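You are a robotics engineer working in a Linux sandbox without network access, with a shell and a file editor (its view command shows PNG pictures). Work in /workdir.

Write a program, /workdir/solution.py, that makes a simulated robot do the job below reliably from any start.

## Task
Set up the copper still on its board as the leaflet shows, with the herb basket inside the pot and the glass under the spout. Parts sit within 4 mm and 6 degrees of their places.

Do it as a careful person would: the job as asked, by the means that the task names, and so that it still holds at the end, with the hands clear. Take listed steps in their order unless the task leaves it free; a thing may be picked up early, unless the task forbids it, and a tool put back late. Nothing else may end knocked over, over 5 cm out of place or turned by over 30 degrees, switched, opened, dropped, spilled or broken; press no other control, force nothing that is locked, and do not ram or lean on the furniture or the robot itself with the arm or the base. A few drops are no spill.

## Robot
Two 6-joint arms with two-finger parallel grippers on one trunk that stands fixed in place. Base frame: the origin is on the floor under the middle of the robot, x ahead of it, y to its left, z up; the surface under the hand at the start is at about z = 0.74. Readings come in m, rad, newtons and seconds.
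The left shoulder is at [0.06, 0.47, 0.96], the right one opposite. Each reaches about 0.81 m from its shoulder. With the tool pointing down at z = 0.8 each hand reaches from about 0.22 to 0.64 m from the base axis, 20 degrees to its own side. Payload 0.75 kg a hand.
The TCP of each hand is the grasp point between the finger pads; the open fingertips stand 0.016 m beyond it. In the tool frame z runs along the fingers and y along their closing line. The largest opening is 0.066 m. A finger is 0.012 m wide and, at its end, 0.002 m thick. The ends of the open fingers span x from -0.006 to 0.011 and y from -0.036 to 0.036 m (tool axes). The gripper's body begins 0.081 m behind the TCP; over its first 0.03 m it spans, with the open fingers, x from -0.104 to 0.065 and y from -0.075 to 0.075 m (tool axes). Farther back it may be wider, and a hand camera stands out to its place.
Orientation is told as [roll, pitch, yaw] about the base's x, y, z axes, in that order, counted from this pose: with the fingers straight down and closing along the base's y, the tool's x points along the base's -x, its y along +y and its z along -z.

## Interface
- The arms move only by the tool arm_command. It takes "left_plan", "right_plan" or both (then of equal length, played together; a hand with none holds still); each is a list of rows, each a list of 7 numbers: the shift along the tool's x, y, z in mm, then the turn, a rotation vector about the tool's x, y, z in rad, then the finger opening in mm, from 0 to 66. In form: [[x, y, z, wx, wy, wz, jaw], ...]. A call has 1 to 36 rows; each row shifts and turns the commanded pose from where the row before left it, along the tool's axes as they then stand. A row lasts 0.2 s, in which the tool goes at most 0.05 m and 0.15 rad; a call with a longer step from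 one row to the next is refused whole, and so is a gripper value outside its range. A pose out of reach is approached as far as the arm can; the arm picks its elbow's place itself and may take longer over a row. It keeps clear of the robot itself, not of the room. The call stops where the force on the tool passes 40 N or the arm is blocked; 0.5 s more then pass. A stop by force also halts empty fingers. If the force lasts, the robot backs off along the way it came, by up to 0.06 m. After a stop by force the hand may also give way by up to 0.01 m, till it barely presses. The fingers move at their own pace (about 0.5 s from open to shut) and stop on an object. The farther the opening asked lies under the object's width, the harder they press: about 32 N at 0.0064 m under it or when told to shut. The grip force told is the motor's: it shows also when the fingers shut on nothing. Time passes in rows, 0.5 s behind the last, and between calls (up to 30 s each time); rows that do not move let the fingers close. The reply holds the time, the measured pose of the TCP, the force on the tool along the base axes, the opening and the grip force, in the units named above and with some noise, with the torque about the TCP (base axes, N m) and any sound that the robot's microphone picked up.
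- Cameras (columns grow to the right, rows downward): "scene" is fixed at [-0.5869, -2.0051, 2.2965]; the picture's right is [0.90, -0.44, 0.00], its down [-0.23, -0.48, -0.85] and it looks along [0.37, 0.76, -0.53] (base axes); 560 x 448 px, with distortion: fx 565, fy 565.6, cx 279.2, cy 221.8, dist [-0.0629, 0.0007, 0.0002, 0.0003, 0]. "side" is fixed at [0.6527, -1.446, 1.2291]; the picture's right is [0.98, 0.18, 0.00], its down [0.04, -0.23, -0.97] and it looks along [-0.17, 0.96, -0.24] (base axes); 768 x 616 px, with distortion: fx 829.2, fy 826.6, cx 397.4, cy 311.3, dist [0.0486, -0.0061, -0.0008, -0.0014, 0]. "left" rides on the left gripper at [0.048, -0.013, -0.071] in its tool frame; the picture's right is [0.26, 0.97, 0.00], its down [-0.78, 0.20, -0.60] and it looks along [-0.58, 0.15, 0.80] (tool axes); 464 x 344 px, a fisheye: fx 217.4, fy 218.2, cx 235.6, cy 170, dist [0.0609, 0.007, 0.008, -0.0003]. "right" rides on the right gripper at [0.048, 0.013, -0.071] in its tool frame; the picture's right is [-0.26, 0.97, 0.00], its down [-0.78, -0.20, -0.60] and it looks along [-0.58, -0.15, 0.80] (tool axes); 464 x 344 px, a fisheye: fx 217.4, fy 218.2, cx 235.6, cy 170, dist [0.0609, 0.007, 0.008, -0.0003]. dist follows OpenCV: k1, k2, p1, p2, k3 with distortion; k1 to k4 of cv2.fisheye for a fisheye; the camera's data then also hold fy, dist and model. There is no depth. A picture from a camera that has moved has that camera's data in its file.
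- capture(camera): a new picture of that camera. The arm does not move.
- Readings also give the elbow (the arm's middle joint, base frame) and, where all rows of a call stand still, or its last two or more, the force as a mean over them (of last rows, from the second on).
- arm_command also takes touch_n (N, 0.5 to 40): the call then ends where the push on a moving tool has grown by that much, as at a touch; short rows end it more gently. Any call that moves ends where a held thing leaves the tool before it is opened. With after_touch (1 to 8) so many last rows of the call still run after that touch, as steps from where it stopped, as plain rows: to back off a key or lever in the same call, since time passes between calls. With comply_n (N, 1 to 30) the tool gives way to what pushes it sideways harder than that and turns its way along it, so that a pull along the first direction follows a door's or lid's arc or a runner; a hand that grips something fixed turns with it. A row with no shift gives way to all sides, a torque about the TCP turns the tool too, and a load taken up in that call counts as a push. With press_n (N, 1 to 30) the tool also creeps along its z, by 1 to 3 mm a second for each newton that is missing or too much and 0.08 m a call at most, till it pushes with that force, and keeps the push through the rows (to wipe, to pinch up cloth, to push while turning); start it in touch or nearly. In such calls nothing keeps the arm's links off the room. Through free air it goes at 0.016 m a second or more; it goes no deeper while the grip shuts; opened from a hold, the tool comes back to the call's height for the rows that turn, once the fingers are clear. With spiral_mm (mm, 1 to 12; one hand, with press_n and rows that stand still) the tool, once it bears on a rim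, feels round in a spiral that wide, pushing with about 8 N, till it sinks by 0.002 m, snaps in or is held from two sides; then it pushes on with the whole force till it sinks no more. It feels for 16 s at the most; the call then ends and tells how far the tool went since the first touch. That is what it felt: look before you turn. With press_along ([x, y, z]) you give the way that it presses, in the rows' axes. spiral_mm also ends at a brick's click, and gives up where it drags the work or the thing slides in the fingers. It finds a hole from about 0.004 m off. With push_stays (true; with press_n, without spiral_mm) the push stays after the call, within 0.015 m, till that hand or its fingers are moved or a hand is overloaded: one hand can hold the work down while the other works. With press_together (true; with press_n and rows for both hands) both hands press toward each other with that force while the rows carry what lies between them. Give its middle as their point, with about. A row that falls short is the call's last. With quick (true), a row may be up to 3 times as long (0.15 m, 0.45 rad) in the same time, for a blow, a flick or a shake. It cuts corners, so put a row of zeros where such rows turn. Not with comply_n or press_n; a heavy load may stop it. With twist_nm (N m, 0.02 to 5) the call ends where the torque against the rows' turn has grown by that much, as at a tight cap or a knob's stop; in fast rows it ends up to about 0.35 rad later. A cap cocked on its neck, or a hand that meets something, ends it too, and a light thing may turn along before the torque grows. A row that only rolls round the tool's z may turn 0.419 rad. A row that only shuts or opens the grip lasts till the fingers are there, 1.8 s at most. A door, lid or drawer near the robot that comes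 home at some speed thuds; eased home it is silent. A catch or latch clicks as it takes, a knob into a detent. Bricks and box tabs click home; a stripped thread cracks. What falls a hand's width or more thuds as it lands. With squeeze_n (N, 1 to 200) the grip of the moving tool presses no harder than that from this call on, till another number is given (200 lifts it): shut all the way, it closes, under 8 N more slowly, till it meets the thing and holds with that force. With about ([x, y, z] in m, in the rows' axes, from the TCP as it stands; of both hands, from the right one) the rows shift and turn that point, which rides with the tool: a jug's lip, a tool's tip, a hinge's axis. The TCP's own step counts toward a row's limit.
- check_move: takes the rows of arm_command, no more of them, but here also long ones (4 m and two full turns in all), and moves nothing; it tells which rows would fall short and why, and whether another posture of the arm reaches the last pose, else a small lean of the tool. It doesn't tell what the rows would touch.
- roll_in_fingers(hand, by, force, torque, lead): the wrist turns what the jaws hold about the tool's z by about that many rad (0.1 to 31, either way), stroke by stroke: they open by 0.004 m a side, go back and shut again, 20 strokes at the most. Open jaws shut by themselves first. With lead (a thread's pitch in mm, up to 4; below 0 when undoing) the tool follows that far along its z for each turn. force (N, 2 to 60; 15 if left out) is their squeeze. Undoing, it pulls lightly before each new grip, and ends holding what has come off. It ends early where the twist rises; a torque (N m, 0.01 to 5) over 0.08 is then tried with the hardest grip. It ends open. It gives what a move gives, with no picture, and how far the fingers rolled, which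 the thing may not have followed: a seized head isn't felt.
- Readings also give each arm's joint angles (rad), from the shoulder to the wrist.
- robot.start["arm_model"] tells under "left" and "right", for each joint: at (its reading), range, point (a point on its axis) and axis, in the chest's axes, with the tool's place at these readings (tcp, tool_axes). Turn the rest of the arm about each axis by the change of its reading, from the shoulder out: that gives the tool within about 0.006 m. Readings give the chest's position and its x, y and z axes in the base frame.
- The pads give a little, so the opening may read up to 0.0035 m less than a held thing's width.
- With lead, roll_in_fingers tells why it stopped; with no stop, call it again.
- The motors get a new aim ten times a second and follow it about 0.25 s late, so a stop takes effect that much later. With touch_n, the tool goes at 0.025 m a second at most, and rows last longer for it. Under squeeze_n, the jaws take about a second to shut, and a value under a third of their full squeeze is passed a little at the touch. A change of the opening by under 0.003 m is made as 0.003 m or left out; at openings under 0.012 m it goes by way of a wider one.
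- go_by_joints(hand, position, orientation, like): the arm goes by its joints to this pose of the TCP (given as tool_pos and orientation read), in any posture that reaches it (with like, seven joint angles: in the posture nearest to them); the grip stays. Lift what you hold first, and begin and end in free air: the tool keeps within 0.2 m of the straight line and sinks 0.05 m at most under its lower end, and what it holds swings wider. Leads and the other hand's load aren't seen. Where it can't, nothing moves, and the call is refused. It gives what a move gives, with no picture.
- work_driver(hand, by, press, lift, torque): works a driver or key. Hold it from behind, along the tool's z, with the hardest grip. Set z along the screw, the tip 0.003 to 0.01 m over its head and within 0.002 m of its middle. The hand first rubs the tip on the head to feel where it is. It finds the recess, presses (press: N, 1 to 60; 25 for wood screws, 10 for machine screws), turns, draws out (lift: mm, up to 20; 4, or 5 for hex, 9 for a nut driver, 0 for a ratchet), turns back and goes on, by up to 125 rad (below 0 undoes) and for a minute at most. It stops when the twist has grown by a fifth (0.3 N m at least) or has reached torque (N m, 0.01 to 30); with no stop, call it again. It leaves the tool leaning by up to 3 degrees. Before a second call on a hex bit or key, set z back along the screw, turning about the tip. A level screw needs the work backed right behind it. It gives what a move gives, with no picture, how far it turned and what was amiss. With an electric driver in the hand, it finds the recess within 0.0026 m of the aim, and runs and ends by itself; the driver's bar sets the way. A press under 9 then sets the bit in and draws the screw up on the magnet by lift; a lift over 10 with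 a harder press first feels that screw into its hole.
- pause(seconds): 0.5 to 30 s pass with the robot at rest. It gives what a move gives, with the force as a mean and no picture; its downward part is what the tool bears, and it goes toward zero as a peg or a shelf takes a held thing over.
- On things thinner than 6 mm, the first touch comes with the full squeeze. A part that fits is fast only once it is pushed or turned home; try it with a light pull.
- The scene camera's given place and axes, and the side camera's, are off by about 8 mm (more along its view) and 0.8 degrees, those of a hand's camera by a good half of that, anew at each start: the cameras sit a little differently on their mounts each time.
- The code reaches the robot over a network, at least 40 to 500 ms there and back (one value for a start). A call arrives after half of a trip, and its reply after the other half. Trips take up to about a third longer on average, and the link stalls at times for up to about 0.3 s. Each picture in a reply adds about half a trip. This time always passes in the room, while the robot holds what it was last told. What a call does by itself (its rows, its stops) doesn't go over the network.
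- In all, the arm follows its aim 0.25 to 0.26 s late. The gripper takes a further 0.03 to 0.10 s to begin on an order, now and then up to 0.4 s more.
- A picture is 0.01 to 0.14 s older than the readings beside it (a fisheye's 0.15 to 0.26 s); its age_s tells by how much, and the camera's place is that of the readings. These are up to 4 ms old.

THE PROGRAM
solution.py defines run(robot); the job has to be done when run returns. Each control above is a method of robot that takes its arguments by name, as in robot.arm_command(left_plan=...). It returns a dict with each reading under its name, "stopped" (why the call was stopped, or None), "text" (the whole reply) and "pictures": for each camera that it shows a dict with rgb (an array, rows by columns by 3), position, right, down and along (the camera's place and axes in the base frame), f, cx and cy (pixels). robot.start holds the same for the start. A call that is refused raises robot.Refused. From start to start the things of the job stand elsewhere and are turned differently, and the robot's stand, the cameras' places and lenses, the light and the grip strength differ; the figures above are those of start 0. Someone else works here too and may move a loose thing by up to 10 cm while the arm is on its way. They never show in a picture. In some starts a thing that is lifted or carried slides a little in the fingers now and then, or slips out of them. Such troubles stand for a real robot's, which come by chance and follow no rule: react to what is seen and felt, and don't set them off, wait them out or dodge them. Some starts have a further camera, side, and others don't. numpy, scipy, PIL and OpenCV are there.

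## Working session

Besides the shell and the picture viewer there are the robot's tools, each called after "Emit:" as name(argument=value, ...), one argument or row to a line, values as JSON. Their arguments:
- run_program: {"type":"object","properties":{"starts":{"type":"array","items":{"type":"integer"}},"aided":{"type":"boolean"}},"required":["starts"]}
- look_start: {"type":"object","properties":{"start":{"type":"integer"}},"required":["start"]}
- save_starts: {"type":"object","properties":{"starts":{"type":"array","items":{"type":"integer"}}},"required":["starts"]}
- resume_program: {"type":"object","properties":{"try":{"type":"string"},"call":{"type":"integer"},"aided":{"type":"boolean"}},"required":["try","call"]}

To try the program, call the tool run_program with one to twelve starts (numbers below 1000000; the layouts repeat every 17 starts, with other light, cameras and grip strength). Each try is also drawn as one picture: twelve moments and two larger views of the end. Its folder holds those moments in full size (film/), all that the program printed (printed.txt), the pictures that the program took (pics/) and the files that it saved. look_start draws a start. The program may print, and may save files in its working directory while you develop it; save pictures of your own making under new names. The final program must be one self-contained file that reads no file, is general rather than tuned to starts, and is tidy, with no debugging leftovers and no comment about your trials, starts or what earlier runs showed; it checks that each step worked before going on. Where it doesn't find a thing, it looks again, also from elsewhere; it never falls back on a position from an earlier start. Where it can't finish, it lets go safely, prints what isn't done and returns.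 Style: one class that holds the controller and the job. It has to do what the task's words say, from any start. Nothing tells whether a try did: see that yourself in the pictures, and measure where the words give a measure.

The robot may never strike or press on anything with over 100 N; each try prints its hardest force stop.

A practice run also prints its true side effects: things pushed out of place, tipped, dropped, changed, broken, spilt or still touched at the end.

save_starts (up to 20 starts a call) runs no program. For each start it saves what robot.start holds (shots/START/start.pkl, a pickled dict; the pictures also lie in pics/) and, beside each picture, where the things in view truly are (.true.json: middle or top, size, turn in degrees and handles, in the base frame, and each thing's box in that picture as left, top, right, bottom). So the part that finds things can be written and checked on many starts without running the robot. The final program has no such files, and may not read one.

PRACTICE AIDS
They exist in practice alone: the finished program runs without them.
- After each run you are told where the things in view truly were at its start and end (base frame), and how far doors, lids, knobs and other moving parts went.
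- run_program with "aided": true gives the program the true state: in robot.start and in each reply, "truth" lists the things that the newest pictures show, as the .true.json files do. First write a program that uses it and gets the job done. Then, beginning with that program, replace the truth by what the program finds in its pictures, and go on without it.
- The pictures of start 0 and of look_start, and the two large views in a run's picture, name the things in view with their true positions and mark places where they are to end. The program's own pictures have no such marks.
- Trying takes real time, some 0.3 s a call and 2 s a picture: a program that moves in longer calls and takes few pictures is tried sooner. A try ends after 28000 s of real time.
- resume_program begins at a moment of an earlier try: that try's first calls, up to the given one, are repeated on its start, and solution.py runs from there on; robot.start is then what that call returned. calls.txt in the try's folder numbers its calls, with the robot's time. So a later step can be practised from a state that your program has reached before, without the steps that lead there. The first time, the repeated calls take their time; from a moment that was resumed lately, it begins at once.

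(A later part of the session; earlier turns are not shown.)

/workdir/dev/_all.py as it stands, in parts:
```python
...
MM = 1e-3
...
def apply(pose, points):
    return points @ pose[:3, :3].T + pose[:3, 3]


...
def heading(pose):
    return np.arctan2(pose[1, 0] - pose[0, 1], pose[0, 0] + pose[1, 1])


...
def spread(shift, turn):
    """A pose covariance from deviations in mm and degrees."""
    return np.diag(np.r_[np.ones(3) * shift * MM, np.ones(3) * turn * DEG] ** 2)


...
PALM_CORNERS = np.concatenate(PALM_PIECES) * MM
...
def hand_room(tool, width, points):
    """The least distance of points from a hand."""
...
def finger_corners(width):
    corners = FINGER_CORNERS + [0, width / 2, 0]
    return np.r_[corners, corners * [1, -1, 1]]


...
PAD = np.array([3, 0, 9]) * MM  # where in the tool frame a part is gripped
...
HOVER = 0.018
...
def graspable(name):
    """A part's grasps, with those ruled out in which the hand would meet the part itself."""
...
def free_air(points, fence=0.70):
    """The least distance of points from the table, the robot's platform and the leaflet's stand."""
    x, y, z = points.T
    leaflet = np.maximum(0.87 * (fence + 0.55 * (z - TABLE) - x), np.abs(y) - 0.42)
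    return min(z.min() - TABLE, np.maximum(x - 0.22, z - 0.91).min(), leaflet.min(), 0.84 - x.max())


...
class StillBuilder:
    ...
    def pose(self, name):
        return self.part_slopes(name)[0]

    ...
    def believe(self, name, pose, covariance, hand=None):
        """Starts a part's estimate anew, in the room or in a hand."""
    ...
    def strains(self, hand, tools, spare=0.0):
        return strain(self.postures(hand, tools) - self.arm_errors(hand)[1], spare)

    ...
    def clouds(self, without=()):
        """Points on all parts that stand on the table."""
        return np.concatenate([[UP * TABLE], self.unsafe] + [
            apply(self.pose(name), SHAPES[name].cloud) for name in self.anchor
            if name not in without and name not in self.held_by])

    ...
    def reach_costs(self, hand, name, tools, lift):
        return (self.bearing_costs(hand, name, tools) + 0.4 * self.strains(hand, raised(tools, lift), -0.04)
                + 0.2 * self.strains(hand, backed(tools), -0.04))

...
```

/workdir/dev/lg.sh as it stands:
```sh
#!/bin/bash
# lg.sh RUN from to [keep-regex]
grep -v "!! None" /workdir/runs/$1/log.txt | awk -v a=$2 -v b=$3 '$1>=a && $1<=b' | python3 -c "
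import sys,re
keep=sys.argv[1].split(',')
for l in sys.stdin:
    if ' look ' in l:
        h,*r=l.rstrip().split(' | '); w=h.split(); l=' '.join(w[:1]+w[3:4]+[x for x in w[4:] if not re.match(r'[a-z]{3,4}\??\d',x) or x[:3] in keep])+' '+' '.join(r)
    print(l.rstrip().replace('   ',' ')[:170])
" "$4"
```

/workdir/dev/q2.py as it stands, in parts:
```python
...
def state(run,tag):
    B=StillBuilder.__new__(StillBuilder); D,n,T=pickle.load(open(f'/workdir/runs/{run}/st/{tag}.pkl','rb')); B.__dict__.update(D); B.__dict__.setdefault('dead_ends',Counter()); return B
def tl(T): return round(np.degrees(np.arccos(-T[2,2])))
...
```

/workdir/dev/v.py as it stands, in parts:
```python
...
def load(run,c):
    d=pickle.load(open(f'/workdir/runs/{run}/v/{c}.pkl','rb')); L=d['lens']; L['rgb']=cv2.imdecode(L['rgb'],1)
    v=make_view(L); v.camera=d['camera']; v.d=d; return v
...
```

```bash
cd /workdir; dev/lg.sh 038_start221 329 405 hea,pot,bas | grep -v "drive\|FAIL" | cut -c1-140; grep "PLUMB\|PRE\|LET_GO" runs/038_start218/log.txt | tail -19; grep "PLUMB" runs/038*/log.txt | grep -v start218
```

```text
329 r pot64 head68 bask66 grip (0.2 0.2 91.0) w20.8 seat (2.0 -1.5 23.2) lean 0.7 true z931 tilt 1 d(-3.7 3.4 0.6)
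329 t617 watch az 85 dip 1 d 0.17
331 l head82 grip (0.2 0.2 91.1) w20.8 seat (-0.3 0.1 18.5) lean 0.3 true z926 tilt 1 d(-4.0 3.9 0.9)
332 r pot62 head71 bask65 grip (0.3 0.2 91.0) w20.8 seat (0.1 -0.1 18.7) lean 0.1 true z926 tilt 1 d(-3.6 3.8 1.1)
332 t619 LOWER left head
334 l head84 grip (0.0 0.4 91.3) w20.8 seat (-3.3 -0.9 12.6) lean 2.1 true z921 tilt 1 d(-6.0 3.9 0.0)
335 r pot71 head70 grip (0.4 0.1 91.2) w20.8 seat (-1.7 -1.2 12.9) lean 0.9 true z921 tilt 1 d(-4.4 3.6 0.3)
337 l head84 grip (-0.1 0.4 91.1) w20.8 seat (-3.6 -2.7 23.9) lean 2.0 true z932 tilt 1 d(-6.4 3.1 0.3)
340 r pot74 head72 bask80 grip (0.3 0.1 91.1) w20.8 seat (-3.2 -1.3 23.1) lean 1.0 true z931 tilt 1 d(-4.9 3.5 0.5)
340 t638 watch az 6 dip 2 d 0.26
345 l head87 grip (0.1 0.2 91.1) w20.8 seat (-1.6 0.1 14.5) lean 0.5 true z923 tilt 1 d(-5.4 3.9 -0.1)
346 r pot78 head64 grip (0.2 0.2 91.1) w20.8 seat (-1.4 0.5 14.6) lean 0.4 true z923 tilt 1 d(-5.1 4.3 0.0)
351 l head82 grip (0.1 0.2 91.1) w20.8 seat (0.9 -0.7 22.4) lean 0.9 true z930 tilt 2 d(-4.8 3.0 0.8)
352 r pot82 head73 bask75 grip (0.2 0.2 91.0) w20.8 seat (1.3 -0.7 22.7) lean 0.8 true z930 tilt 2 d(-4.4 3.1 1.1)
356 l head83 grip (0.1 0.2 91.1) w20.8 seat (-0.8 0.2 16.4) lean 0.6 true z924 tilt 1 d(-4.5 4.0 0.9)
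357 r pot80 head73 grip (0.1 0.2 91.0) w20.8 seat (-0.6 0.2 16.6) lean 0.6 true z924 tilt 1 d(-4.3 4.0 1.0)
357 t654 LOWER left head
359 l head86 grip (-0.1 0.4 91.3) w20.8 seat (-1.5 -0.9 15.0) lean 1.3 true z923 tilt 2 d(-5.2 2.9 0.4)
360 r pot80 head69 grip (-0.0 0.3 91.2) w20.8 seat (-1.2 -0.9 15.1) lean 1.2 true z923 tilt 2 d(-4.9 2.9 0.5)
362 l head84 grip (-0.2 0.4 91.1) w20.8 seat (-1.1 -1.8 20.5) lean 1.5 true z928 tilt 2 d(-5.8 4.0 0.9)
362 t658 RECOVER
363 t660 jaw l 0 -> 20.8 F 33.0
364 t661 jaw r 66 -> 66.0 F 0.1
365 t669 INSERT left head
367 l head89 grip (-0.4 0.5 91.0) w20.8 seat (-0.9 -4.7 37.0) lean 0.9 true z945 tilt 3 d(-4.6 3.1 0.4)
369 r pot76 head75 bask63 grip (-0.1 0.3 90.8) w20.8 seat (-0.6 -6.0 36.8) lean 2.1 true z944 tilt 3 d(-4.3 1.8 1.2)
369 t683 watch az 55 dip 1 d 0.17
373 l head85 grip (-0.1 0.3 90.9) w20.8 seat (-0.1 0.1 22.7) lean 0.4 true z931 tilt 1 d(-4.8 2.9 0.1)
376 r pot80 head76 bask72 grip (0.1 0.1 90.9) w20.8 seat (-0.0 0.5 24.6) lean 0.4 true z932 tilt 1 d(-4.7 4.2 1.0)
376 t699 watch az -5 dip 1 d 0.17
378 l head87 grip (0.0 0.2 91.0) w20.8 seat (0.6 0.1 17.2) lean 0.5 true z925 tilt 1 d(-5.1 3.9 0.7)
379 r pot82 head71 bask57 grip (0.2 0.1 91.0) w20.8 seat (0.5 0.6 17.5) lean 0.4 true z925 tilt 1 d(-5.2 4.3 1.0)
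379 t700 LOWER left head
381 l head89 grip (-0.3 0.4 91.4) w20.6 seat (1.1 1.3 13.8) lean 2.2 true z922 tilt 0 d(-5.6 7.0 0.3)
382 r pot81 head66 bask?42 grip (0.2 -0.0 91.2) w20.6 seat (1.5 -0.3 14.3) lean 0.8 true z922 tilt 0 d(-5.3 5.4 0.8)
384 l head85 grip (-0.4 0.5 91.0) w20.6 seat (0.8 -1.2 22.3) lean 1.8 true z930 tilt 0 d(-5.9 5.5 0.8)
387 r pot67 head69 bask64 grip (-0.4 0.5 90.9) w20.6 seat (3.5 -2.6 25.0) lean 0.5 true z932 tilt 0 d(-4.2 4.2 1.5)
387 t717 watch az 70 dip 1 d 0.17
390 l head86 grip (-0.3 0.4 91.0) w20.6 seat (1.2 -0.1 18.0) lean 0.4 true z926 tilt 1 d(-3.6 4.6 0.6)
391 r pot68 head67 bask71 grip (-0.2 0.4 90.9) w20.6 seat (1.2 -0.4 18.1) lean 0.1 true z926 tilt 1 d(-3.6 4.3 0.7)
393 l head85 grip (-0.2 0.4 91.0) w20.6 seat (-0.1 0.3 15.7) lean 0.3 true z923 tilt 1 d(-3.8 4.0 1.2)
394 r pot64 head67 bask?44 grip (-0.2 0.4 90.9) w20.6 seat (-0.2 -0.0 15.6) lean 0.2 true z924 tilt 1 d(-3.9 3.7 0.1)
394 t722 LOWER left head
396 l head87 grip (-0.2 0.5 91.0) w20.6 seat (-0.2 -1.1 7.0) lean 0.7 true z915 tilt 1 d(-4.0 4.6 0.5)
397 r pot70 head64 grip (-0.0 0.4 91.0) w20.6 seat (0.0 -1.3 7.0) lean 0.5 true z915 tilt 1 d(-3.7 4.4 0.5)
399 l head84 grip (0.0 0.4 91.2) w20.6 seat (-0.7 -0.8 0.3) lean 1.4 true z908 tilt 0 d(-4.4 4.9 0.9)
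400 r pot70 head62 grip (0.1 0.4 91.1) w20.6 seat (-0.5 -1.0 0.4) lean 1.2 true z908 tilt 0 d(-4.2 4.8 0.9)
400 t726 LET_GO left head
401 t728 jaw l 35 -> 34.8 F 0.0
402 l head85 seat (-0.8 -0.5 -0.3) lean 1.2 true z908 tilt 0 d(-4.5 5.1 0.2)
403 t730 INSPECT head
404 l head81 seat (-0.6 -0.5 0.2) lean 1.3 true z908 tilt 0 d(-4.3 5.2 0.7)
405 r pot68 head67 seat (-0.4 -0.7 0.1) lean 0.9 true z908 tilt 0 d(-4.1 4.9 0.6)
405 t730 ===== glass wall 984
405 t730 PICK right glass tilt 8 at (0.0 0.0 44.0) from (34.3 -20.5 74.0) q (0.8 0.4 2.1 -0.0 0.6 -0.0)
520 t887 LET_GO right pipe
565 t962 LET_GO right thermometer
570 t967 PRE lean 6.1 off 3.3
574 t976 PLUMB lean 5.6 off 2.8 true 5 home False
617 t1046 LET_GO right thermometer
622 t1051 PRE lean 4.9 off 2.6
626 t1058 PLUMB lean 6.3 off 2.6 true 6 home False
671 t1125 LET_GO right thermometer
676 t1129 PRE lean 4.8 off 2.0
680 t1137 PLUMB lean 5.2 off 2.3 true 5 home False
721 t1200 LET_GO right thermometer
726 t1205 PRE lean 5.8 off 3.0
730 t1213 PLUMB lean 4.7 off 2.5 true 5 home False
773 t1278 LET_GO right thermometer
778 t1282 PRE lean 4.6 off 2.6
782 t1289 PLUMB lean 2.1 off 2.5 true 4 home False
832 t1362 LET_GO right thermometer
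837 t1366 PRE lean 1.9 off 1.1
841 t1373 PLUMB lean 0.7 off 1.5 true 0 home True
runs/038_start151/log.txt:508 t859 PLUMB lean 0.6 off 0.9 true 0 home True
runs/038_start209/log.txt:534 t971 PLUMB lean 4.2 off 2.2 true 4 home True
runs/038_start212/log.txt:458 t897 PLUMB lean 3.8 off 2.0 true 4 home True
runs/038_start221/log.txt:593 t1053 PLUMB lean 0.5 off 0.6 true 0 home True
runs/038_start222/log.txt:468 t890 PLUMB lean 3.4 off 1.6 true 4 home True
```

```bash
cd /workdir; dev/lg.sh 038_start217 375 560 pip,res | grep -v "drive\|FAIL in [adi]\| watch" | awk 'NF>2' | cut -c1-170 | head -90
```

```text
375 l rest90 pipe79 seat (0.9 0.3 0.2) yaw -1.1 lean 0.3 true z840 tilt 0 d(0.2 -4.6 0.6)
375 t756 ===== pipe wall 981
375 t756 PICK right pipe tilt 45 at (52.0 0.0 116.8) from (65.8 -16.3 75.2) q (0.3 0.8 1.2 0.8 0.6 -2.0)
378 r pipe82 rest86 lean 0.1 true z752 tilt 0 d(0.5 -7.6 0.0)
380 r pipe84 rest85 lean 0.1 true z752 tilt 0 d(0.5 -7.6 0.0)
384 r pipe78 rest87 lean 0.1 true z752 tilt 0 d(0.5 -7.6 0.0)
389 r pipe83 rest89 lean 0.1 true z752 tilt 0 d(0.4 -7.6 0.0)
390 t792 jaw r 0 -> 13.4 F 32.7
391 t794  !! stopped in row 6 (right hand): the held thing left the tool; the commanded pose is now the measured one ['heard: thud', 'stopped in row 6 (right hand): the h
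393 t796 FAIL in pick Stopped('the right arm was stopped: stopped in row 6 (right hand): the held thing left the tool; the commanded pose is now the measured one')
393 t796 RECOVER
394 t798 jaw r 0 -> 0.0 F 23.0
394 t798 LOSE pipe
395 t799 jaw l 66 -> 65.7 F 0.0
396 t800 jaw r 14 -> 14.0 F 0.1
398 t809 FIND_AGAIN pipe
400 t814  MOVED rest (-3.0 -2.0 0.0) yaw 2.0 tilt 0
400 r rest57
402 r rest?50
405 r rest56
405 t831 MEASURE pipe
407 r rest?24 pipe82 lean 107.8 true z693 tilt 109 d(65.2 -20.1 96.1)
410 l pipe64 rest?39 lean 108.3 true z693 tilt 109 d(64.6 -20.0 96.8)
410 t859 LOSE pipe
410 t859 RECOVER
411 t870 jaw l 66 -> 65.7 F 0.0
414 t881 jaw r 66 -> 65.8 F 0.1
416 t890 FIND_AGAIN pipe
418 r rest53
420 r rest51
423 r rest63
423 t911 MEASURE pipe
425 r rest?28 pipe79 lean 103.4 true z693 tilt 109 d(70.6 -20.9 84.9)
428 l pipe?36 rest?43 lean 103.4 true z693 tilt 109 d(70.6 -20.9 84.9)
428 t939 PICK right pipe tilt 27 at (125.0 0.0 84.8) from (81.1 -12.6 77.8) q (0.3 1.2 0.7 0.1 0.8 -1.8)
432 r rest?21 pipe68 lean 103.8 true z693 tilt 109 d(70.8 -20.7 85.2)
434 r rest?21 pipe73 lean 103.9 true z693 tilt 109 d(70.5 -20.8 85.5)
434 t972 FAIL in pick Failure('the rest seems to have moved')
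434 t972 RECOVER
435 t974 jaw l 66 -> 65.7 F 0.2
436 t976 jaw r 41 -> 40.8 F 0.1
439 t987 jaw l 66 -> 65.7 F 0.0
440 t988 jaw r 55 -> 54.8 F 0.0
440 t988 LOSE rest
440 t988 FIND_AGAIN rest
442 r pipe?49 lean 103.9 true z693 tilt 109 d(70.5 -20.8 85.5)
444 r pipe53 lean 104.1 true z693 tilt 109 d(70.5 -20.7 86.2)
446 r pipe58 lean 104.3 true z693 tilt 109 d(70.5 -20.5 86.8)
446 t1005 MEASURE pipe
448 r rest91 pipe80 lean 107.1 true z693 tilt 109 d(68.4 -20.3 93.6)
451 l pipe?40 rest83 lean 107.1 true z693 tilt 109 d(68.2 -20.2 93.5)
451 t1033 LOSE pipe
451 t1033 RECOVER
452 t1044 jaw l 66 -> 65.7 F 0.0
455 t1056 jaw r 66 -> 65.8 F 0.0
457 t1065 FIND_AGAIN pipe
459 r rest70
461 r rest70
464 r rest77
464 t1087 TOUR
467 l rest77
479 l rest80
483 l rest72
485 l rest81
488 r rest80
490 r rest72
494 r rest79
496 r rest85
498 r rest83
500 r rest72
502 r rest75
504 r rest77
506 r rest73
507 t1201 MEASURE pipe
509 r rest93 pipe84 lean 107.5 true z693 tilt 109 d(65.7 -19.6 95.1)
512 l pipe67 rest84 lean 107.9 true z693 tilt 109 d(65.4 -19.4 95.9)
512 t1239 LOSE pipe
512 t1239 RECOVER
513 t1251 jaw l 66 -> 65.7 F 0.2
516 t1263 jaw r 66 -> 65.8 F 0.1
518 t1271 FIND_AGAIN pipe
520 r rest71
522 r rest67
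525 r rest76
525 t1293 MEASURE pipe
527 r rest87 pipe84 lean 107.9 true z693 tilt 109 d(65.4 -19.6 95.7)
530 l pipe67 rest82 lean 108.1 true z693 tilt 109 d(65.4 -19.7 96.1)
530 t1324 LOSE pipe
530 t1324 RECOVER
531 t1334 jaw l 66 -> 65.7 F 0.0
```

```bash
cd /workdir/dev; export OMP_NUM_THREADS=1 OPENBLAS_NUM_THREADS=1; python v.py 038_start217 448 451 509 512; ./lg.sh 038_start217 560 978 pip,res | grep "PICK\|jaw r 0\|MOVED\|FAIL in pick" | cut -c1-160; ls ../runs/038_start217/st | tr '\n' ' '
```

```text
561 t1429 jaw r 0 -> 0.0 F 23.5
563 t1433 FAIL in pick Failure('the fingers did not close on the pipe')
569 t1461  MOVED rest (-3.0 -2.0 0.0) yaw 0.0 tilt 0
basket.pkl burner.pkl c107.pkl c143.pkl c159.pkl c181.pkl c193.pkl c246.pkl c260.pkl c285.pkl c304.pkl c328.pkl c348.pkl c375.pkl c398.pkl c416.pkl c438.pkl c457.pkl c46.pkl c518.pkl c536.pkl c567.pkl c57.pkl c578.pkl c634.pkl c647.pkl c660.pkl c716.pkl c729.pkl c746.pkl c802.pkl c819.pkl c832.pkl c892.pkl c909.pkl c922.pkl c95.pkl c978.pkl cooler.pkl drives.pkl end.pkl glass.pkl head.pkl pipe.pkl pot.pkl trivet.pkl 
```

View /workdir/dev/a.png

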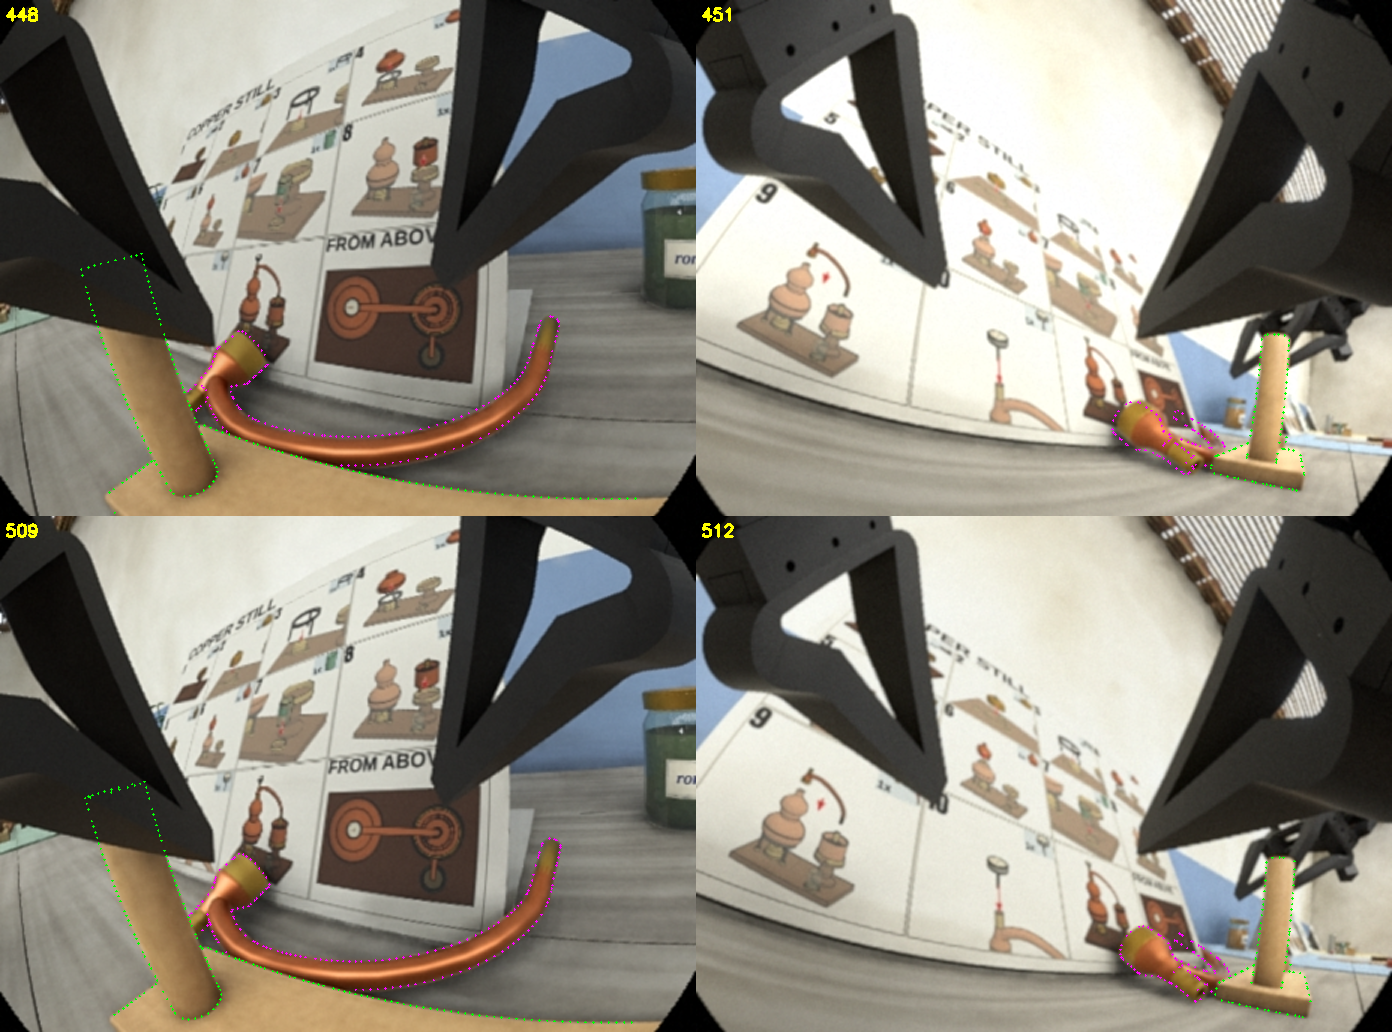

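```bash
cd /workdir/dev; export OMP_NUM_THREADS=1 OPENBLAS_NUM_THREADS=1; ./lg.sh 038_start217 536 570 pip,res | cut -c1-170; cat > t2.py <<'E'
from q2 import *
B=state('038_start217','c518'); d=load('038_start217',509).d; P=d['poses']['pipe']; B.believe('pipe',P,spread(1,1)); n='pipe'
print('rest',B.pose('rest')[:3,3],np.degrees(heading(B.pose('rest'))))
for p in [(0,0,74.5),(0,0,136),(28,0,116),(52,0,116.8),(85,0,107),(125,0,84.8),(150,0,60),(160,0,0)]: print(p,apply(P,np.array(p)*MM).round(3))
part=graspable(n); scene=B.clouds([n]); h='right'
r=part.cost+B.reach_costs(h,n,P@part.frames,HOVER+17*MM); print(len(r),np.isfinite(part.cost).sum(),np.isfinite(r).sum(),np.isfinite(part.cost+B.strains(h,P@part.frames)).sum())
r2=part.cost+B.strains(h,P@part.frames)
for i in np.argsort(r2)[:np.isfinite(r2).sum()]:
    T=P@part.frames[i]; w=part.opening[i]
    print(r2[i].round(1),r[i].round(1),apply(part.frames[i],PAD).round(3),'tilt',tl(T),'az %.0f'%np.degrees(np.arctan2(T[1,2],T[0,2])),'closing z %.2f'%T[2,1],'camup %.2f'%T[2,0],'hand %.1f'%(hand_room(T,w,scene)*1e3),'fing %.1f'%(free_air(apply(T,finger_corners(w)),.8)*1e3),'palm %.1f'%(free_air(apply(T,PALM_CORNERS))*1e3))
E
python t2.py
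```

```text
536 t1354 FIND_AGAIN pipe
538 r rest71
538 t1359 watch az 22 dip 60 d 0.30
540 r rest67
540 t1364 watch az -35 dip 45 d 0.35
543 r rest77
543 t1376 watch az 71 dip 16 d 0.30
543 t1376 PICK right pipe tilt 28 at (125.0 0.0 84.8) from (81.1 -12.4 76.8) q (0.3 1.2 0.7 0.1 0.8 -1.8)
545 r rest87 pipe68 lean 99.8 true z693 tilt 109 d(71.4 -18.5 77.1)
547 r rest94 pipe69 lean 100.6 true z693 tilt 109 d(70.9 -18.2 78.1)
551 r rest91 pipe73 lean 100.9 true z693 tilt 109 d(70.8 -18.2 78.6)
552 t1415  drive r 1 err (3.5 2.2 10.2) 1.3deg F(26.0 9.8 2.0)
553 t1417  drive r 1 err (2.2 1.8 10.4) 1.3deg F(26.3 9.9 2.4)
554 t1418  drive r 1 err (2.4 1.7 10.2) 1.0deg F(-6.8 -1.9 5.1)
555 t1420  drive r 1 err (2.2 1.8 10.2) 1.3deg F(4.2 2.2 5.9)
556 r rest80 pipe71 lean 101.4 true z691 tilt 107 d(71.0 -19.5 82.1)
557 t1422  drive r 1 err (2.9 2.3 9.3) 1.0deg F(1.5 0.2 6.3)
558 t1424  drive r 1 err (1.9 1.7 9.2) 0.7deg F(-6.6 -3.0 6.4)
559 t1426  drive r 1 err (2.1 1.6 8.8) 0.9deg F(-3.7 -2.7 5.3)
560 t1427  drive r 1 err (2.1 1.6 9.0) 0.4deg F(-26.3 -10.2 7.3)
561 t1429 jaw r 0 -> 0.0 F 23.5
562 t1430 jaw r 27 -> 26.5 F 0.1
563 t1433 FAIL in pick Failure('the fingers did not close on the pipe')
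563 t1433 FAIL in advance Failure('the fingers did not close on the pipe')
563 t1433 RECOVER
564 t1434 jaw l 66 -> 65.7 F 0.0
565 t1436 jaw r 41 -> 41.0 F 0.0
567 t1446 MEASURE pipe
568 t1461  drive r 1 err (-5.3 -2.8 -26.8) 2.2deg F(24.7 7.2 -9.6)
569 t1461  MOVED rest (-3.0 -2.0 0.0) yaw 0.0 tilt 0
569 r rest?47 pipe79 lean 97.7 true z685 tilt 98 d(68.1 -18.5 82.8)
569 t1461 watch az 41 dip 30 d 0.16
rest [ 0.66 -0.24  0.74] -83.18969435353156
(0, 0, 74.5) [ 0.74 -0.11  0.77]
(0, 0, 136) [ 0.68 -0.1   0.75]
(28, 0, 116) [ 0.69 -0.13  0.75]
(52, 0, 116.8) [ 0.69 -0.16  0.75]
(85, 0, 107) [ 0.69 -0.19  0.75]
(125, 0, 84.8) [ 0.71 -0.23  0.75]
(150, 0, 60) [ 0.73 -0.26  0.75]
(160, 0, 0) [ 0.78 -0.28  0.77]
2264 2012 150 158
0.9 1.2 [0.05 0.   0.12] tilt 71 az 16 closing z 0.93 camup 0.16 hand -7.3 fing -21.8 palm -38.1
0.9 1.2 [0.05 0.   0.12] tilt 71 az 16 closing z -0.93 camup -0.16 hand -6.9 fing -22.0 palm -36.5
0.9 1.3 [0.05 0.   0.12] tilt 65 az 7 closing z 0.90 camup 0.11 hand -8.3 fing -13.5 palm -26.6
0.9 1.3 [0.05 0.   0.12] tilt 65 az 7 closing z -0.90 camup -0.11 hand -7.6 fing -15.9 palm -25.5
1.0 1.4 [0.05 0.   0.12] tilt 73 az 30 closing z 0.93 camup 0.24 hand -7.4 fing -26.6 palm -44.2
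1.0 1.5 [0.05 0.   0.12] tilt 73 az 30 closing z -0.93 camup -0.24 hand -8.0 fing -25.0 palm -41.8
1.0 1.4 [0.05 0.   0.12] tilt 69 az 37 closing z 0.87 camup 0.32 hand -9.0 fing -21.8 palm -36.3
1.0 1.4 [0.05 0.   0.12] tilt 69 az 37 closing z -0.87 camup -0.32 hand -7.4 fing -20.4 palm -33.1
1.1 1.5 [0.05 0.   0.12] tilt 64 az 43 closing z 0.80 camup 0.41 hand -10.5 fing -16.7 palm -27.7
1.1 1.6 [0.05 0.   0.12] tilt 64 az 43 closing z -0.80 camup -0.41 hand -9.0 fing -15.3 palm -23.6
1.2 1.5 [0.05 0.   0.12] tilt 60 az 51 closing z 0.70 camup 0.51 hand -13.8 fing -11.0 palm -18.1
1.2 inf [0.05 0.   0.12] tilt 60 az 51 closing z -0.70 camup -0.51 hand -8.0 fing -10.2 palm -13.0
1.2 1.7 [0.05 0.   0.12] tilt 59 az 10 closing z -0.84 camup -0.13 hand -12.5 fing -10.8 palm -12.1
1.2 1.7 [0.05 0.   0.12] tilt 59 az 10 closing z 0.84 camup 0.13 hand -12.5 fing -10.8 palm -13.5
1.2 1.8 [0.05 0.   0.12] tilt 65 az 21 closing z 0.88 camup 0.21 hand -7.4 fing -15.0 palm -27.5
1.2 1.8 [0.05 0.   0.12] tilt 65 az 21 closing z -0.88 camup -0.21 hand -9.0 fing -16.0 palm -25.4
1.4 2.5 [0.05 0.   0.12] tilt 55 az -4 closing z 0.82 camup 0.02 hand -13.0 fing -10.2 palm -3.9
1.4 1.8 [0.09 0.   0.11] tilt 71 az 16 closing z 0.94 camup 0.00 hand -5.5 fing -20.0 palm -34.2
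1.4 1.7 [0.09 0.   0.11] tilt 71 az 16 closing z -0.94 camup -0.00 hand -3.0 fing -20.1 palm -34.1
1.5 2.2 [0.05 0.   0.12] tilt 39 az 24 closing z 0.58 camup 0.24 hand -9.0 fing -8.7 palm 26.0
1.5 1.8 [0.09 0.   0.11] tilt 65 az 7 closing z -0.91 camup 0.06 hand -7.0 fing -13.5 palm -25.7
1.5 1.8 [0.09 0.   0.11] tilt 65 az 7 closing z 0.91 camup -0.06 hand -5.5 fing -15.4 palm -25.1
1.5 2.1 [0.05 0.   0.12] tilt 45 az 18 closing z -0.68 camup -0.20 hand -12.5 fing -9.7 palm 15.0
1.5 1.8 [0.09 0.   0.11] tilt 73 az 30 closing z 0.95 camup 0.07 hand -5.0 fing -22.9 palm -40.9
1.5 1.8 [0.09 0.   0.11] tilt 73 az 30 closing z -0.95 camup -0.07 hand -7.0 fing -23.6 palm -40.2
1.5 1.8 [0.09 0.   0.11] tilt 69 az 37 closing z 0.92 camup 0.13 hand -12.5 fing -18.4 palm -33.7
1.5 2.3 [0.05 0.   0.12] tilt 39 az 24 closing z -0.58 camup -0.24 hand -9.0 fing -8.7 palm 28.4
1.5 1.8 [0.09 0.   0.11] tilt 69 az 37 closing z -0.92 camup -0.13 hand -9.0 fing -19.5 palm -32.4
1.5 2.2 [0.05 0.   0.12] tilt 45 az 18 closing z 0.68 camup 0.20 hand -12.5 fing -9.7 palm 13.0
1.5 2.1 [0.05 0.   0.12] tilt 48 az 40 closing z 0.63 camup 0.41 hand -5.9 fing -9.6 palm 6.1
1.6 2.2 [0.05 0.   0.12] tilt 48 az 40 closing z -0.63 camup -0.41 hand -6.4 fing -9.6 palm 10.2
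1.6 1.8 [0.09 0.   0.11] tilt 64 az 43 closing z 0.88 camup 0.21 hand -13.0 fing -14.1 palm -26.7
1.6 2.3 [0.05 0.   0.12] tilt 52 az 14 closing z -0.77 camup -0.17 hand -12.0 fing -10.4 palm 1.5
1.6 2.3 [0.05 0.   0.12] tilt 44 az 48 closing z 0.51 camup 0.47 hand -8.5 fing -8.3 palm 18.1
1.6 2.3 [0.05 0.   0.12] tilt 44 az 48 closing z -0.51 camup -0.47 hand -6.7 fing -8.3 palm 22.7
1.6 1.9 [0.09 0.   0.11] tilt 72 az 4 closing z 0.95 camup -0.06 hand -5.2 fing -22.8 palm -38.8
1.6 1.9 [0.09 0.   0.11] tilt 64 az 43 closing z -0.88 camup -0.21 hand -10.5 fing -15.5 palm -24.6
1.6 1.9 [0.09 0.   0.11] tilt 72 az 4 closing z -0.95 camup 0.06 hand -4.7 fing -21.7 palm -39.4
1.6 1.9 [0.09 0.   0.11] tilt 77 az 12 closing z 0.97 camup -0.02 hand -0.5 fing -26.5 palm -45.9
1.6 1.9 [0.09 0.   0.11] tilt 77 az 12 closing z -0.97 camup 0.02 hand -0.1 fing -26.1 palm -46.1
1.6 inf [0.05 0.   0.12] tilt 48 az -3 closing z 0.74 camup 0.03 hand -12.5 fing -9.6 palm 11.3
1.6 1.9 [0.09 0.   0.11] tilt 63 az -5 closing z 0.88 camup -0.14 hand -7.5 fing -13.5 palm -21.3
1.6 1.9 [0.09 0.   0.11] tilt 55 az -4 closing z -0.81 camup 0.15 hand -12.5 fing -10.8 palm -7.8
1.6 1.9 [0.09 0.   0.11] tilt 60 az 51 closing z 0.81 camup 0.30 hand -11.5 fing -11.1 palm -19.6
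1.7 2.0 [0.09 0.   0.11] tilt 63 az -5 closing z -0.88 camup 0.14 hand -13.0 fing -11.1 palm -22.7
1.7 2.2 [0.09 0.   0.11] tilt 48 az -3 closing z 0.73 camup -0.14 hand -10.5 fing -10.2 palm 9.1
1.8 2.1 [0.09 0.   0.11] tilt 48 az -3 closing z -0.73 camup 0.14 hand -12.5 fing -10.2 palm 7.6
1.8 2.2 [0.09 0.   0.11] tilt 39 az 24 closing z 0.62 camup 0.09 hand -7.0 fing -8.9 palm 27.7
1.8 2.2 [0.09 0.   0.11] tilt 39 az 24 closing z -0.62 camup -0.09 hand -5.7 fing -8.9 palm 28.6
1.8 2.3 [0.09 0.   0.11] tilt 59 az 10 closing z -0.85 camup 0.04 hand -7.5 fing -10.6 palm -11.3
1.9 2.3 [0.03 0.   0.12] tilt 71 az 16 closing z 0.88 camup 0.35 hand -10.5 fing -22.7 palm -38.0
1.9 2.4 [0.09 0.   0.11] tilt 59 az 10 closing z 0.85 camup -0.04 hand -6.5 fing -10.6 palm -10.9
1.9 2.3 [0.09 0.   0.11] tilt 44 az 48 closing z -0.62 camup -0.31 hand -5.4 fing -9.6 palm 18.0
1.9 2.3 [0.03 0.   0.12] tilt 71 az 16 closing z -0.88 camup -0.35 hand -10.5 fing -20.3 palm -34.5
1.9 2.4 [0.09 0.   0.11] tilt 48 az 40 closing z 0.71 camup 0.23 hand -6.6 fing -10.3 palm 5.5
1.9 2.4 [0.09 0.   0.11] tilt 44 az 48 closing z 0.62 camup 0.31 hand -5.7 fing -9.6 palm 14.9
1.9 2.7 [0.03 0.   0.12] tilt 73 az 30 closing z 0.84 camup 0.46 hand -9.0 fing -26.8 palm -42.7
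2.0 2.7 [0.09 0.   0.11] tilt 65 az 21 closing z -0.90 camup -0.04 hand -4.3 fing -14.4 palm -23.4
2.0 2.5 [0.09 0.   0.11] tilt 48 az 40 closing z -0.71 camup -0.23 hand -6.3 fing -10.3 palm 7.8
2.0 2.4 [0.05 0.   0.12] tilt 77 az 12 closing z 0.97 camup 0.12 hand -7.8 fing -28.6 palm -48.4
2.0 2.4 [0.05 0.   0.12] tilt 77 az 12 closing z -0.97 camup -0.12 hand -7.1 fing -27.7 palm -47.3
2.1 2.4 [0.05 0.   0.12] tilt 72 az 4 closing z 0.95 camup 0.08 hand -7.8 fing -22.2 palm -39.5
2.1 2.5 [0.03 0.   0.12] tilt 69 az 37 closing z 0.74 camup 0.56 hand -12.0 fing -20.4 palm -32.1
2.1 2.6 [0.09 0.   0.11] tilt 56 az 58 closing z -0.73 camup -0.39 hand -7.8 fing -10.7 palm -8.2
2.1 2.7 [0.09 0.   0.11] tilt 41 az -1 closing z 0.64 camup -0.13 hand -9.0 fing -9.2 palm 24.5
2.1 2.5 [0.05 0.   0.12] tilt 72 az 4 closing z -0.95 camup -0.08 hand -10.0 fing -23.0 palm -38.7
2.1 2.6 [0.03 0.   0.12] tilt 69 az 37 closing z -0.74 camup -0.56 hand -12.0 fing -15.9 palm -26.5
2.2 2.9 [0.09 0.   0.11] tilt 41 az -1 closing z -0.64 camup 0.13 hand -12.5 fing -9.2 palm 23.2
2.2 inf [0.09 0.   0.11] tilt 45 az 18 closing z -0.71 camup -0.04 hand -6.6 fing -9.5 palm 16.5
2.2 2.7 [0.03 0.   0.12] tilt 64 az 43 closing z 0.61 camup 0.66 hand -14.7 fing -12.7 palm -24.2
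2.2 2.8 [0.03 0.   0.12] tilt 59 az 10 closing z 0.79 camup 0.33 hand -13.0 fing -8.4 palm -13.4
2.2 2.9 [0.03 0.   0.12] tilt 59 az 10 closing z -0.79 camup -0.33 hand -13.0 fing -8.4 palm -10.1
2.2 inf [0.09 0.   0.11] tilt 45 az 18 closing z 0.71 camup 0.04 hand -5.2 fing -9.5 palm 16.1
2.3 inf [0.03 0.   0.12] tilt 64 az 43 closing z -0.61 camup -0.66 hand -8.2 fing -8.3 palm -13.0
2.3 3.0 [0.03 0.   0.12] tilt 65 az 21 closing z 0.80 camup 0.42 hand -12.0 fing -15.1 palm -26.1
2.3 2.9 [0.03 0.   0.12] tilt 60 az 51 closing z -0.46 camup -0.74 hand -8.3 fing -4.7 palm -3.2
2.3 3.0 [0.03 0.   0.12] tilt 65 az 21 closing z -0.80 camup -0.42 hand -13.0 fing -13.4 palm -21.9
2.4 2.8 [0.05 0.   0.12] tilt 63 az -5 closing z 0.89 camup 0.03 hand -14.0 fing -11.1 palm -19.0
2.5 3.1 [0.05 0.   0.12] tilt 55 az -4 closing z -0.82 camup -0.02 hand -13.0 fing -10.2 palm -3.6
2.5 3.3 [0.03 0.   0.12] tilt 52 az 14 closing z -0.70 camup -0.36 hand -12.5 fing -7.7 palm 4.6
2.5 3.5 [0.09 0.   0.11] tilt 33 az 32 closing z 0.52 camup 0.14 hand -8.5 fing -8.0 palm 33.4
2.5 3.5 [0.09 0.   0.11] tilt 33 az 32 closing z -0.52 camup -0.14 hand -3.5 fing -8.0 palm 36.9
2.5 3.6 [0.03 0.   0.12] tilt 45 az 18 closing z 0.59 camup 0.39 hand -13.0 fing -6.7 palm 15.7
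2.6 inf [0.03 0.   0.12] tilt 52 az 14 closing z 0.70 camup 0.36 hand -13.0 fing -7.7 palm 1.0
2.6 3.7 [0.03 0.   0.12] tilt 45 az 18 closing z -0.59 camup -0.39 hand -13.0 fing -6.7 palm 19.5
2.6 3.5 [0.03 0.   0.12] tilt 48 az 40 closing z 0.46 camup 0.59 hand -9.0 fing -5.2 palm 11.7
2.6 3.6 [0.03 0.   0.12] tilt 48 az 40 closing z -0.46 camup -0.59 hand -9.0 fing -5.2 palm 17.9
2.6 3.2 [0.05 0.   0.12] tilt 56 az 58 closing z -0.58 camup -0.60 hand -8.3 fing -8.9 palm -1.0
2.7 3.3 [0.05 0.   0.12] tilt 56 az 58 closing z 0.58 camup 0.60 hand -16.7 fing -8.9 palm -7.6
2.8 3.3 [0.09 0.   0.11] tilt 83 az 19 closing z 0.99 camup -0.00 hand 0.0 fing -33.0 palm -56.3
2.8 3.2 [0.09 0.   0.11] tilt 83 az 19 closing z -0.99 camup 0.00 hand -8.6 fing -33.1 palm -56.4
2.8 3.2 [0.09 0.   0.11] tilt 70 az -6 closing z 0.93 camup -0.12 hand -6.0 fing -21.3 palm -35.6
2.8 3.7 [0.05 0.   0.12] tilt 48 az -3 closing z -0.74 camup -0.03 hand -12.5 fing -9.6 palm 11.5
2.9 3.2 [0.09 0.   0.11] tilt 70 az -6 closing z -0.93 camup 0.12 hand -7.5 fing -20.4 palm -36.9
3.0 4.3 [0.03 0.   0.12] tilt 73 az 30 closing z -0.84 camup -0.46 hand -12.0 fing -22.3 palm -38.1
3.0 3.5 [0.03 0.   0.12] tilt 65 az 7 closing z 0.86 camup 0.29 hand -11.5 fing -14.9 palm -27.3
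3.1 3.5 [0.03 0.   0.12] tilt 65 az 7 closing z -0.86 camup -0.29 hand -14.0 fing -14.7 palm -24.3
3.1 4.1 [0.09 0.   0.11] tilt 65 az 21 closing z 0.90 camup 0.04 hand -6.1 fing -13.0 palm -23.9
3.2 3.6 [0.09 0.   0.11] tilt 56 az 58 closing z 0.73 camup 0.39 hand -8.5 fing -10.7 palm -12.1
3.3 3.9 [0.03 0.   0.12] tilt 60 az 51 closing z 0.46 camup 0.74 hand -16.4 fing -4.7 palm -21.7
3.3 4.7 [0.05 0.   0.12] tilt 41 az -1 closing z 0.65 camup 0.03 hand -13.0 fing -8.7 palm 26.2
3.6 5.3 [0.05 0.   0.12] tilt 33 az 32 closing z 0.46 camup 0.28 hand -9.0 fing -7.5 palm 36.9
4.1 5.6 [0.03 0.   0.12] tilt 39 az 24 closing z 0.48 camup 0.40 hand -9.0 fing -5.4 palm 30.4
4.1 5.5 [0.03 0.   0.12] tilt 44 az 48 closing z 0.33 camup 0.61 hand -9.0 fing -3.4 palm 18.8
4.1 5.6 [0.09 0.   0.11] tilt 33 az 1 closing z 0.54 camup -0.10 hand -8.0 fing -8.0 palm 39.6
4.2 5.5 [0.09 0.   0.11] tilt 40 az 58 closing z -0.51 camup -0.38 hand -4.5 fing -8.5 palm 17.5
4.3 5.9 [0.09 0.   0.11] tilt 33 az 1 closing z -0.54 camup 0.10 hand -8.0 fing -8.0 palm 38.6
5.2 5.5 [0.12 0.   0.09] tilt 69 az 37 closing z 0.93 camup -0.04 hand -13.0 fing -15.3 palm -28.2
5.2 5.5 [0.12 0.   0.09] tilt 69 az 37 closing z -0.93 camup 0.04 hand -13.0 fing -14.0 palm -28.6
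5.2 5.5 [0.12 0.   0.09] tilt 73 az 30 closing z 0.95 camup -0.08 hand -13.0 fing -20.7 palm -37.9
5.3 5.5 [0.12 0.   0.09] tilt 73 az 30 closing z -0.95 camup 0.08 hand -12.5 fing -20.1 palm -38.8
5.3 5.5 [0.12 0.   0.09] tilt 64 az 43 closing z 0.90 camup 0.02 hand -13.0 fing -9.7 palm -19.3
5.3 5.5 [0.12 0.   0.09] tilt 64 az 43 closing z -0.90 camup -0.02 hand -13.0 fing -10.3 palm -19.1
5.3 5.6 [0.12 0.   0.09] tilt 65 az 7 closing z -0.88 camup 0.24 hand -7.5 fing -13.4 palm -27.2
5.3 5.6 [0.12 0.   0.09] tilt 63 az -5 closing z -0.82 camup 0.34 hand -9.0 fing -11.2 palm -22.8
5.3 5.6 [0.12 0.   0.09] tilt 65 az 7 closing z 0.88 camup -0.24 hand -7.5 fing -14.0 palm -24.8
5.3 5.7 [0.12 0.   0.09] tilt 63 az -5 closing z 0.82 camup -0.34 hand -6.6 fing -11.2 palm -19.4
5.3 5.6 [0.12 0.   0.09] tilt 72 az 4 closing z 0.93 camup -0.23 hand -9.0 fing -21.3 palm -38.4
5.3 5.6 [0.12 0.   0.09] tilt 72 az 4 closing z -0.93 camup 0.23 hand -9.0 fing -22.6 palm -40.7
5.4 5.8 [0.12 0.   0.09] tilt 78 az 25 closing z 0.97 camup -0.11 hand -8.0 fing -25.8 palm -47.3
5.4 5.8 [0.12 0.   0.09] tilt 78 az 25 closing z -0.97 camup 0.11 hand -5.0 fing -27.0 palm -48.4
5.4 5.7 [0.12 0.   0.09] tilt 77 az 12 closing z 0.96 camup -0.17 hand -8.0 fing -25.2 palm -45.9
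5.4 5.6 [0.12 0.   0.09] tilt 55 az -4 closing z -0.75 camup 0.34 hand -6.9 fing -7.8 palm -7.3
5.4 5.9 [0.12 0.   0.09] tilt 71 az 16 closing z -0.93 camup 0.16 hand -10.5 fing -18.8 palm -36.0
5.4 5.7 [0.12 0.   0.09] tilt 77 az 12 closing z -0.96 camup 0.17 hand -6.5 fing -26.8 palm -47.6
5.4 5.8 [0.12 0.   0.09] tilt 60 az 51 closing z -0.86 camup -0.09 hand -9.0 fing -7.8 palm -12.5
5.4 5.7 [0.12 0.   0.09] tilt 48 az -3 closing z -0.67 camup 0.33 hand -5.5 fing -7.1 palm 8.5
5.4 6.0 [0.12 0.   0.09] tilt 71 az 16 closing z 0.93 camup -0.16 hand -12.0 fing -19.0 palm -34.4
5.4 5.8 [0.12 0.   0.09] tilt 48 az -3 closing z 0.67 camup -0.33 hand -5.5 fing -7.1 palm 11.7
5.5 5.8 [0.12 0.   0.09] tilt 48 az 40 closing z 0.75 camup 0.04 hand -5.9 fing -6.9 palm 12.0
5.5 5.8 [0.12 0.   0.09] tilt 70 az -6 closing z 0.89 camup -0.31 hand -9.0 fing -19.3 palm -34.4
5.5 5.8 [0.12 0.   0.09] tilt 60 az 51 closing z 0.86 camup 0.09 hand -10.5 fing -7.8 palm -13.4
5.5 5.8 [0.12 0.   0.09] tilt 70 az -6 closing z -0.89 camup 0.31 hand -10.5 fing -21.0 palm -37.5
5.5 6.0 [0.12 0.   0.09] tilt 48 az 40 closing z -0.75 camup -0.04 hand -5.4 fing -6.9 palm 12.4
5.5 5.9 [0.12 0.   0.09] tilt 39 az 24 closing z -0.62 camup 0.07 hand -4.8 fing -5.9 palm 30.7
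5.5 5.9 [0.12 0.   0.09] tilt 39 az 24 closing z 0.62 camup -0.07 hand -4.5 fing -5.9 palm 31.4
5.6 inf [0.12 0.   0.09] tilt 55 az -4 closing z 0.75 camup -0.34 hand -7.4 fing -7.8 palm -3.9
5.6 6.1 [0.12 0.   0.09] tilt 41 az -1 closing z 0.58 camup -0.29 hand -4.6 fing -6.2 palm 27.2
5.6 6.1 [0.12 0.   0.09] tilt 41 az -1 closing z -0.58 camup 0.29 hand -4.7 fing -6.2 palm 24.3
5.7 6.2 [0.12 0.   0.09] tilt 44 az 48 closing z -0.68 camup -0.13 hand -4.3 fing -6.7 palm 14.7
5.8 6.4 [0.12 0.   0.09] tilt 59 az 10 closing z -0.82 camup 0.22 hand -7.8 fing -8.0 palm -13.0
5.8 6.3 [0.12 0.   0.09] tilt 44 az 48 closing z 0.68 camup 0.13 hand -5.8 fing -6.7 palm 9.2
5.9 6.5 [0.12 0.   0.09] tilt 59 az 10 closing z 0.82 camup -0.22 hand -7.4 fing -8.0 palm -10.8
5.9 6.6 [0.12 0.   0.09] tilt 53 az 33 closing z 0.80 camup -0.03 hand -7.3 fing -7.2 palm 2.2
6.0 6.7 [0.12 0.   0.09] tilt 59 az 27 closing z 0.85 camup -0.09 hand -7.9 fing -7.7 palm -10.2
6.0 6.7 [0.12 0.   0.09] tilt 59 az 27 closing z -0.85 camup 0.09 hand -7.0 fing -7.7 palm -11.0
6.2 7.1 [0.12 0.   0.09] tilt 33 az 32 closing z -0.54 camup 0.00 hand -3.6 fing -4.7 palm 23.7
6.3 7.3 [0.12 0.   0.09] tilt 33 az 32 closing z 0.54 camup -0.00 hand -3.6 fing -4.7 palm 25.5
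6.5 7.6 [0.12 0.   0.09] tilt 33 az 1 closing z 0.49 camup -0.24 hand -3.5 fing -5.1 palm 36.9
6.5 7.7 [0.12 0.   0.09] tilt 33 az 1 closing z -0.49 camup 0.24 hand -3.6 fing -5.1 palm 39.1
6.6 7.0 [0.12 0.   0.09] tilt 79 az 1 closing z 0.96 camup -0.20 hand -6.0 fing -28.1 palm -51.1
6.6 7.0 [0.12 0.   0.09] tilt 79 az 1 closing z -0.96 camup 0.20 hand -2.0 fing -30.9 palm -53.2
6.6 7.0 [0.12 0.   0.09] tilt 83 az 8 closing z 0.98 camup -0.15 hand -0.6 fing -31.9 palm -56.7
6.9 8.4 [0.12 0.   0.09] tilt 65 az 21 closing z 0.89 camup -0.13 hand -12.0 fing -12.4 palm -22.4
7.0 inf [0.12 0.   0.09] tilt 63 az -17 closing z 0.77 camup -0.45 hand -8.1 fing -10.9 palm -18.6
7.2 7.7 [0.12 0.   0.09] tilt 56 az -18 closing z 0.67 camup -0.48 hand -8.0 fing -7.2 palm -2.0
7.2 7.8 [0.12 0.   0.09] tilt 56 az 58 closing z 0.81 camup 0.18 hand -13.0 fing -7.9 palm -11.0
7.3 8.0 [0.12 0.   0.09] tilt 56 az -18 closing z -0.67 camup 0.48 hand -9.0 fing -7.2 palm -6.8
```

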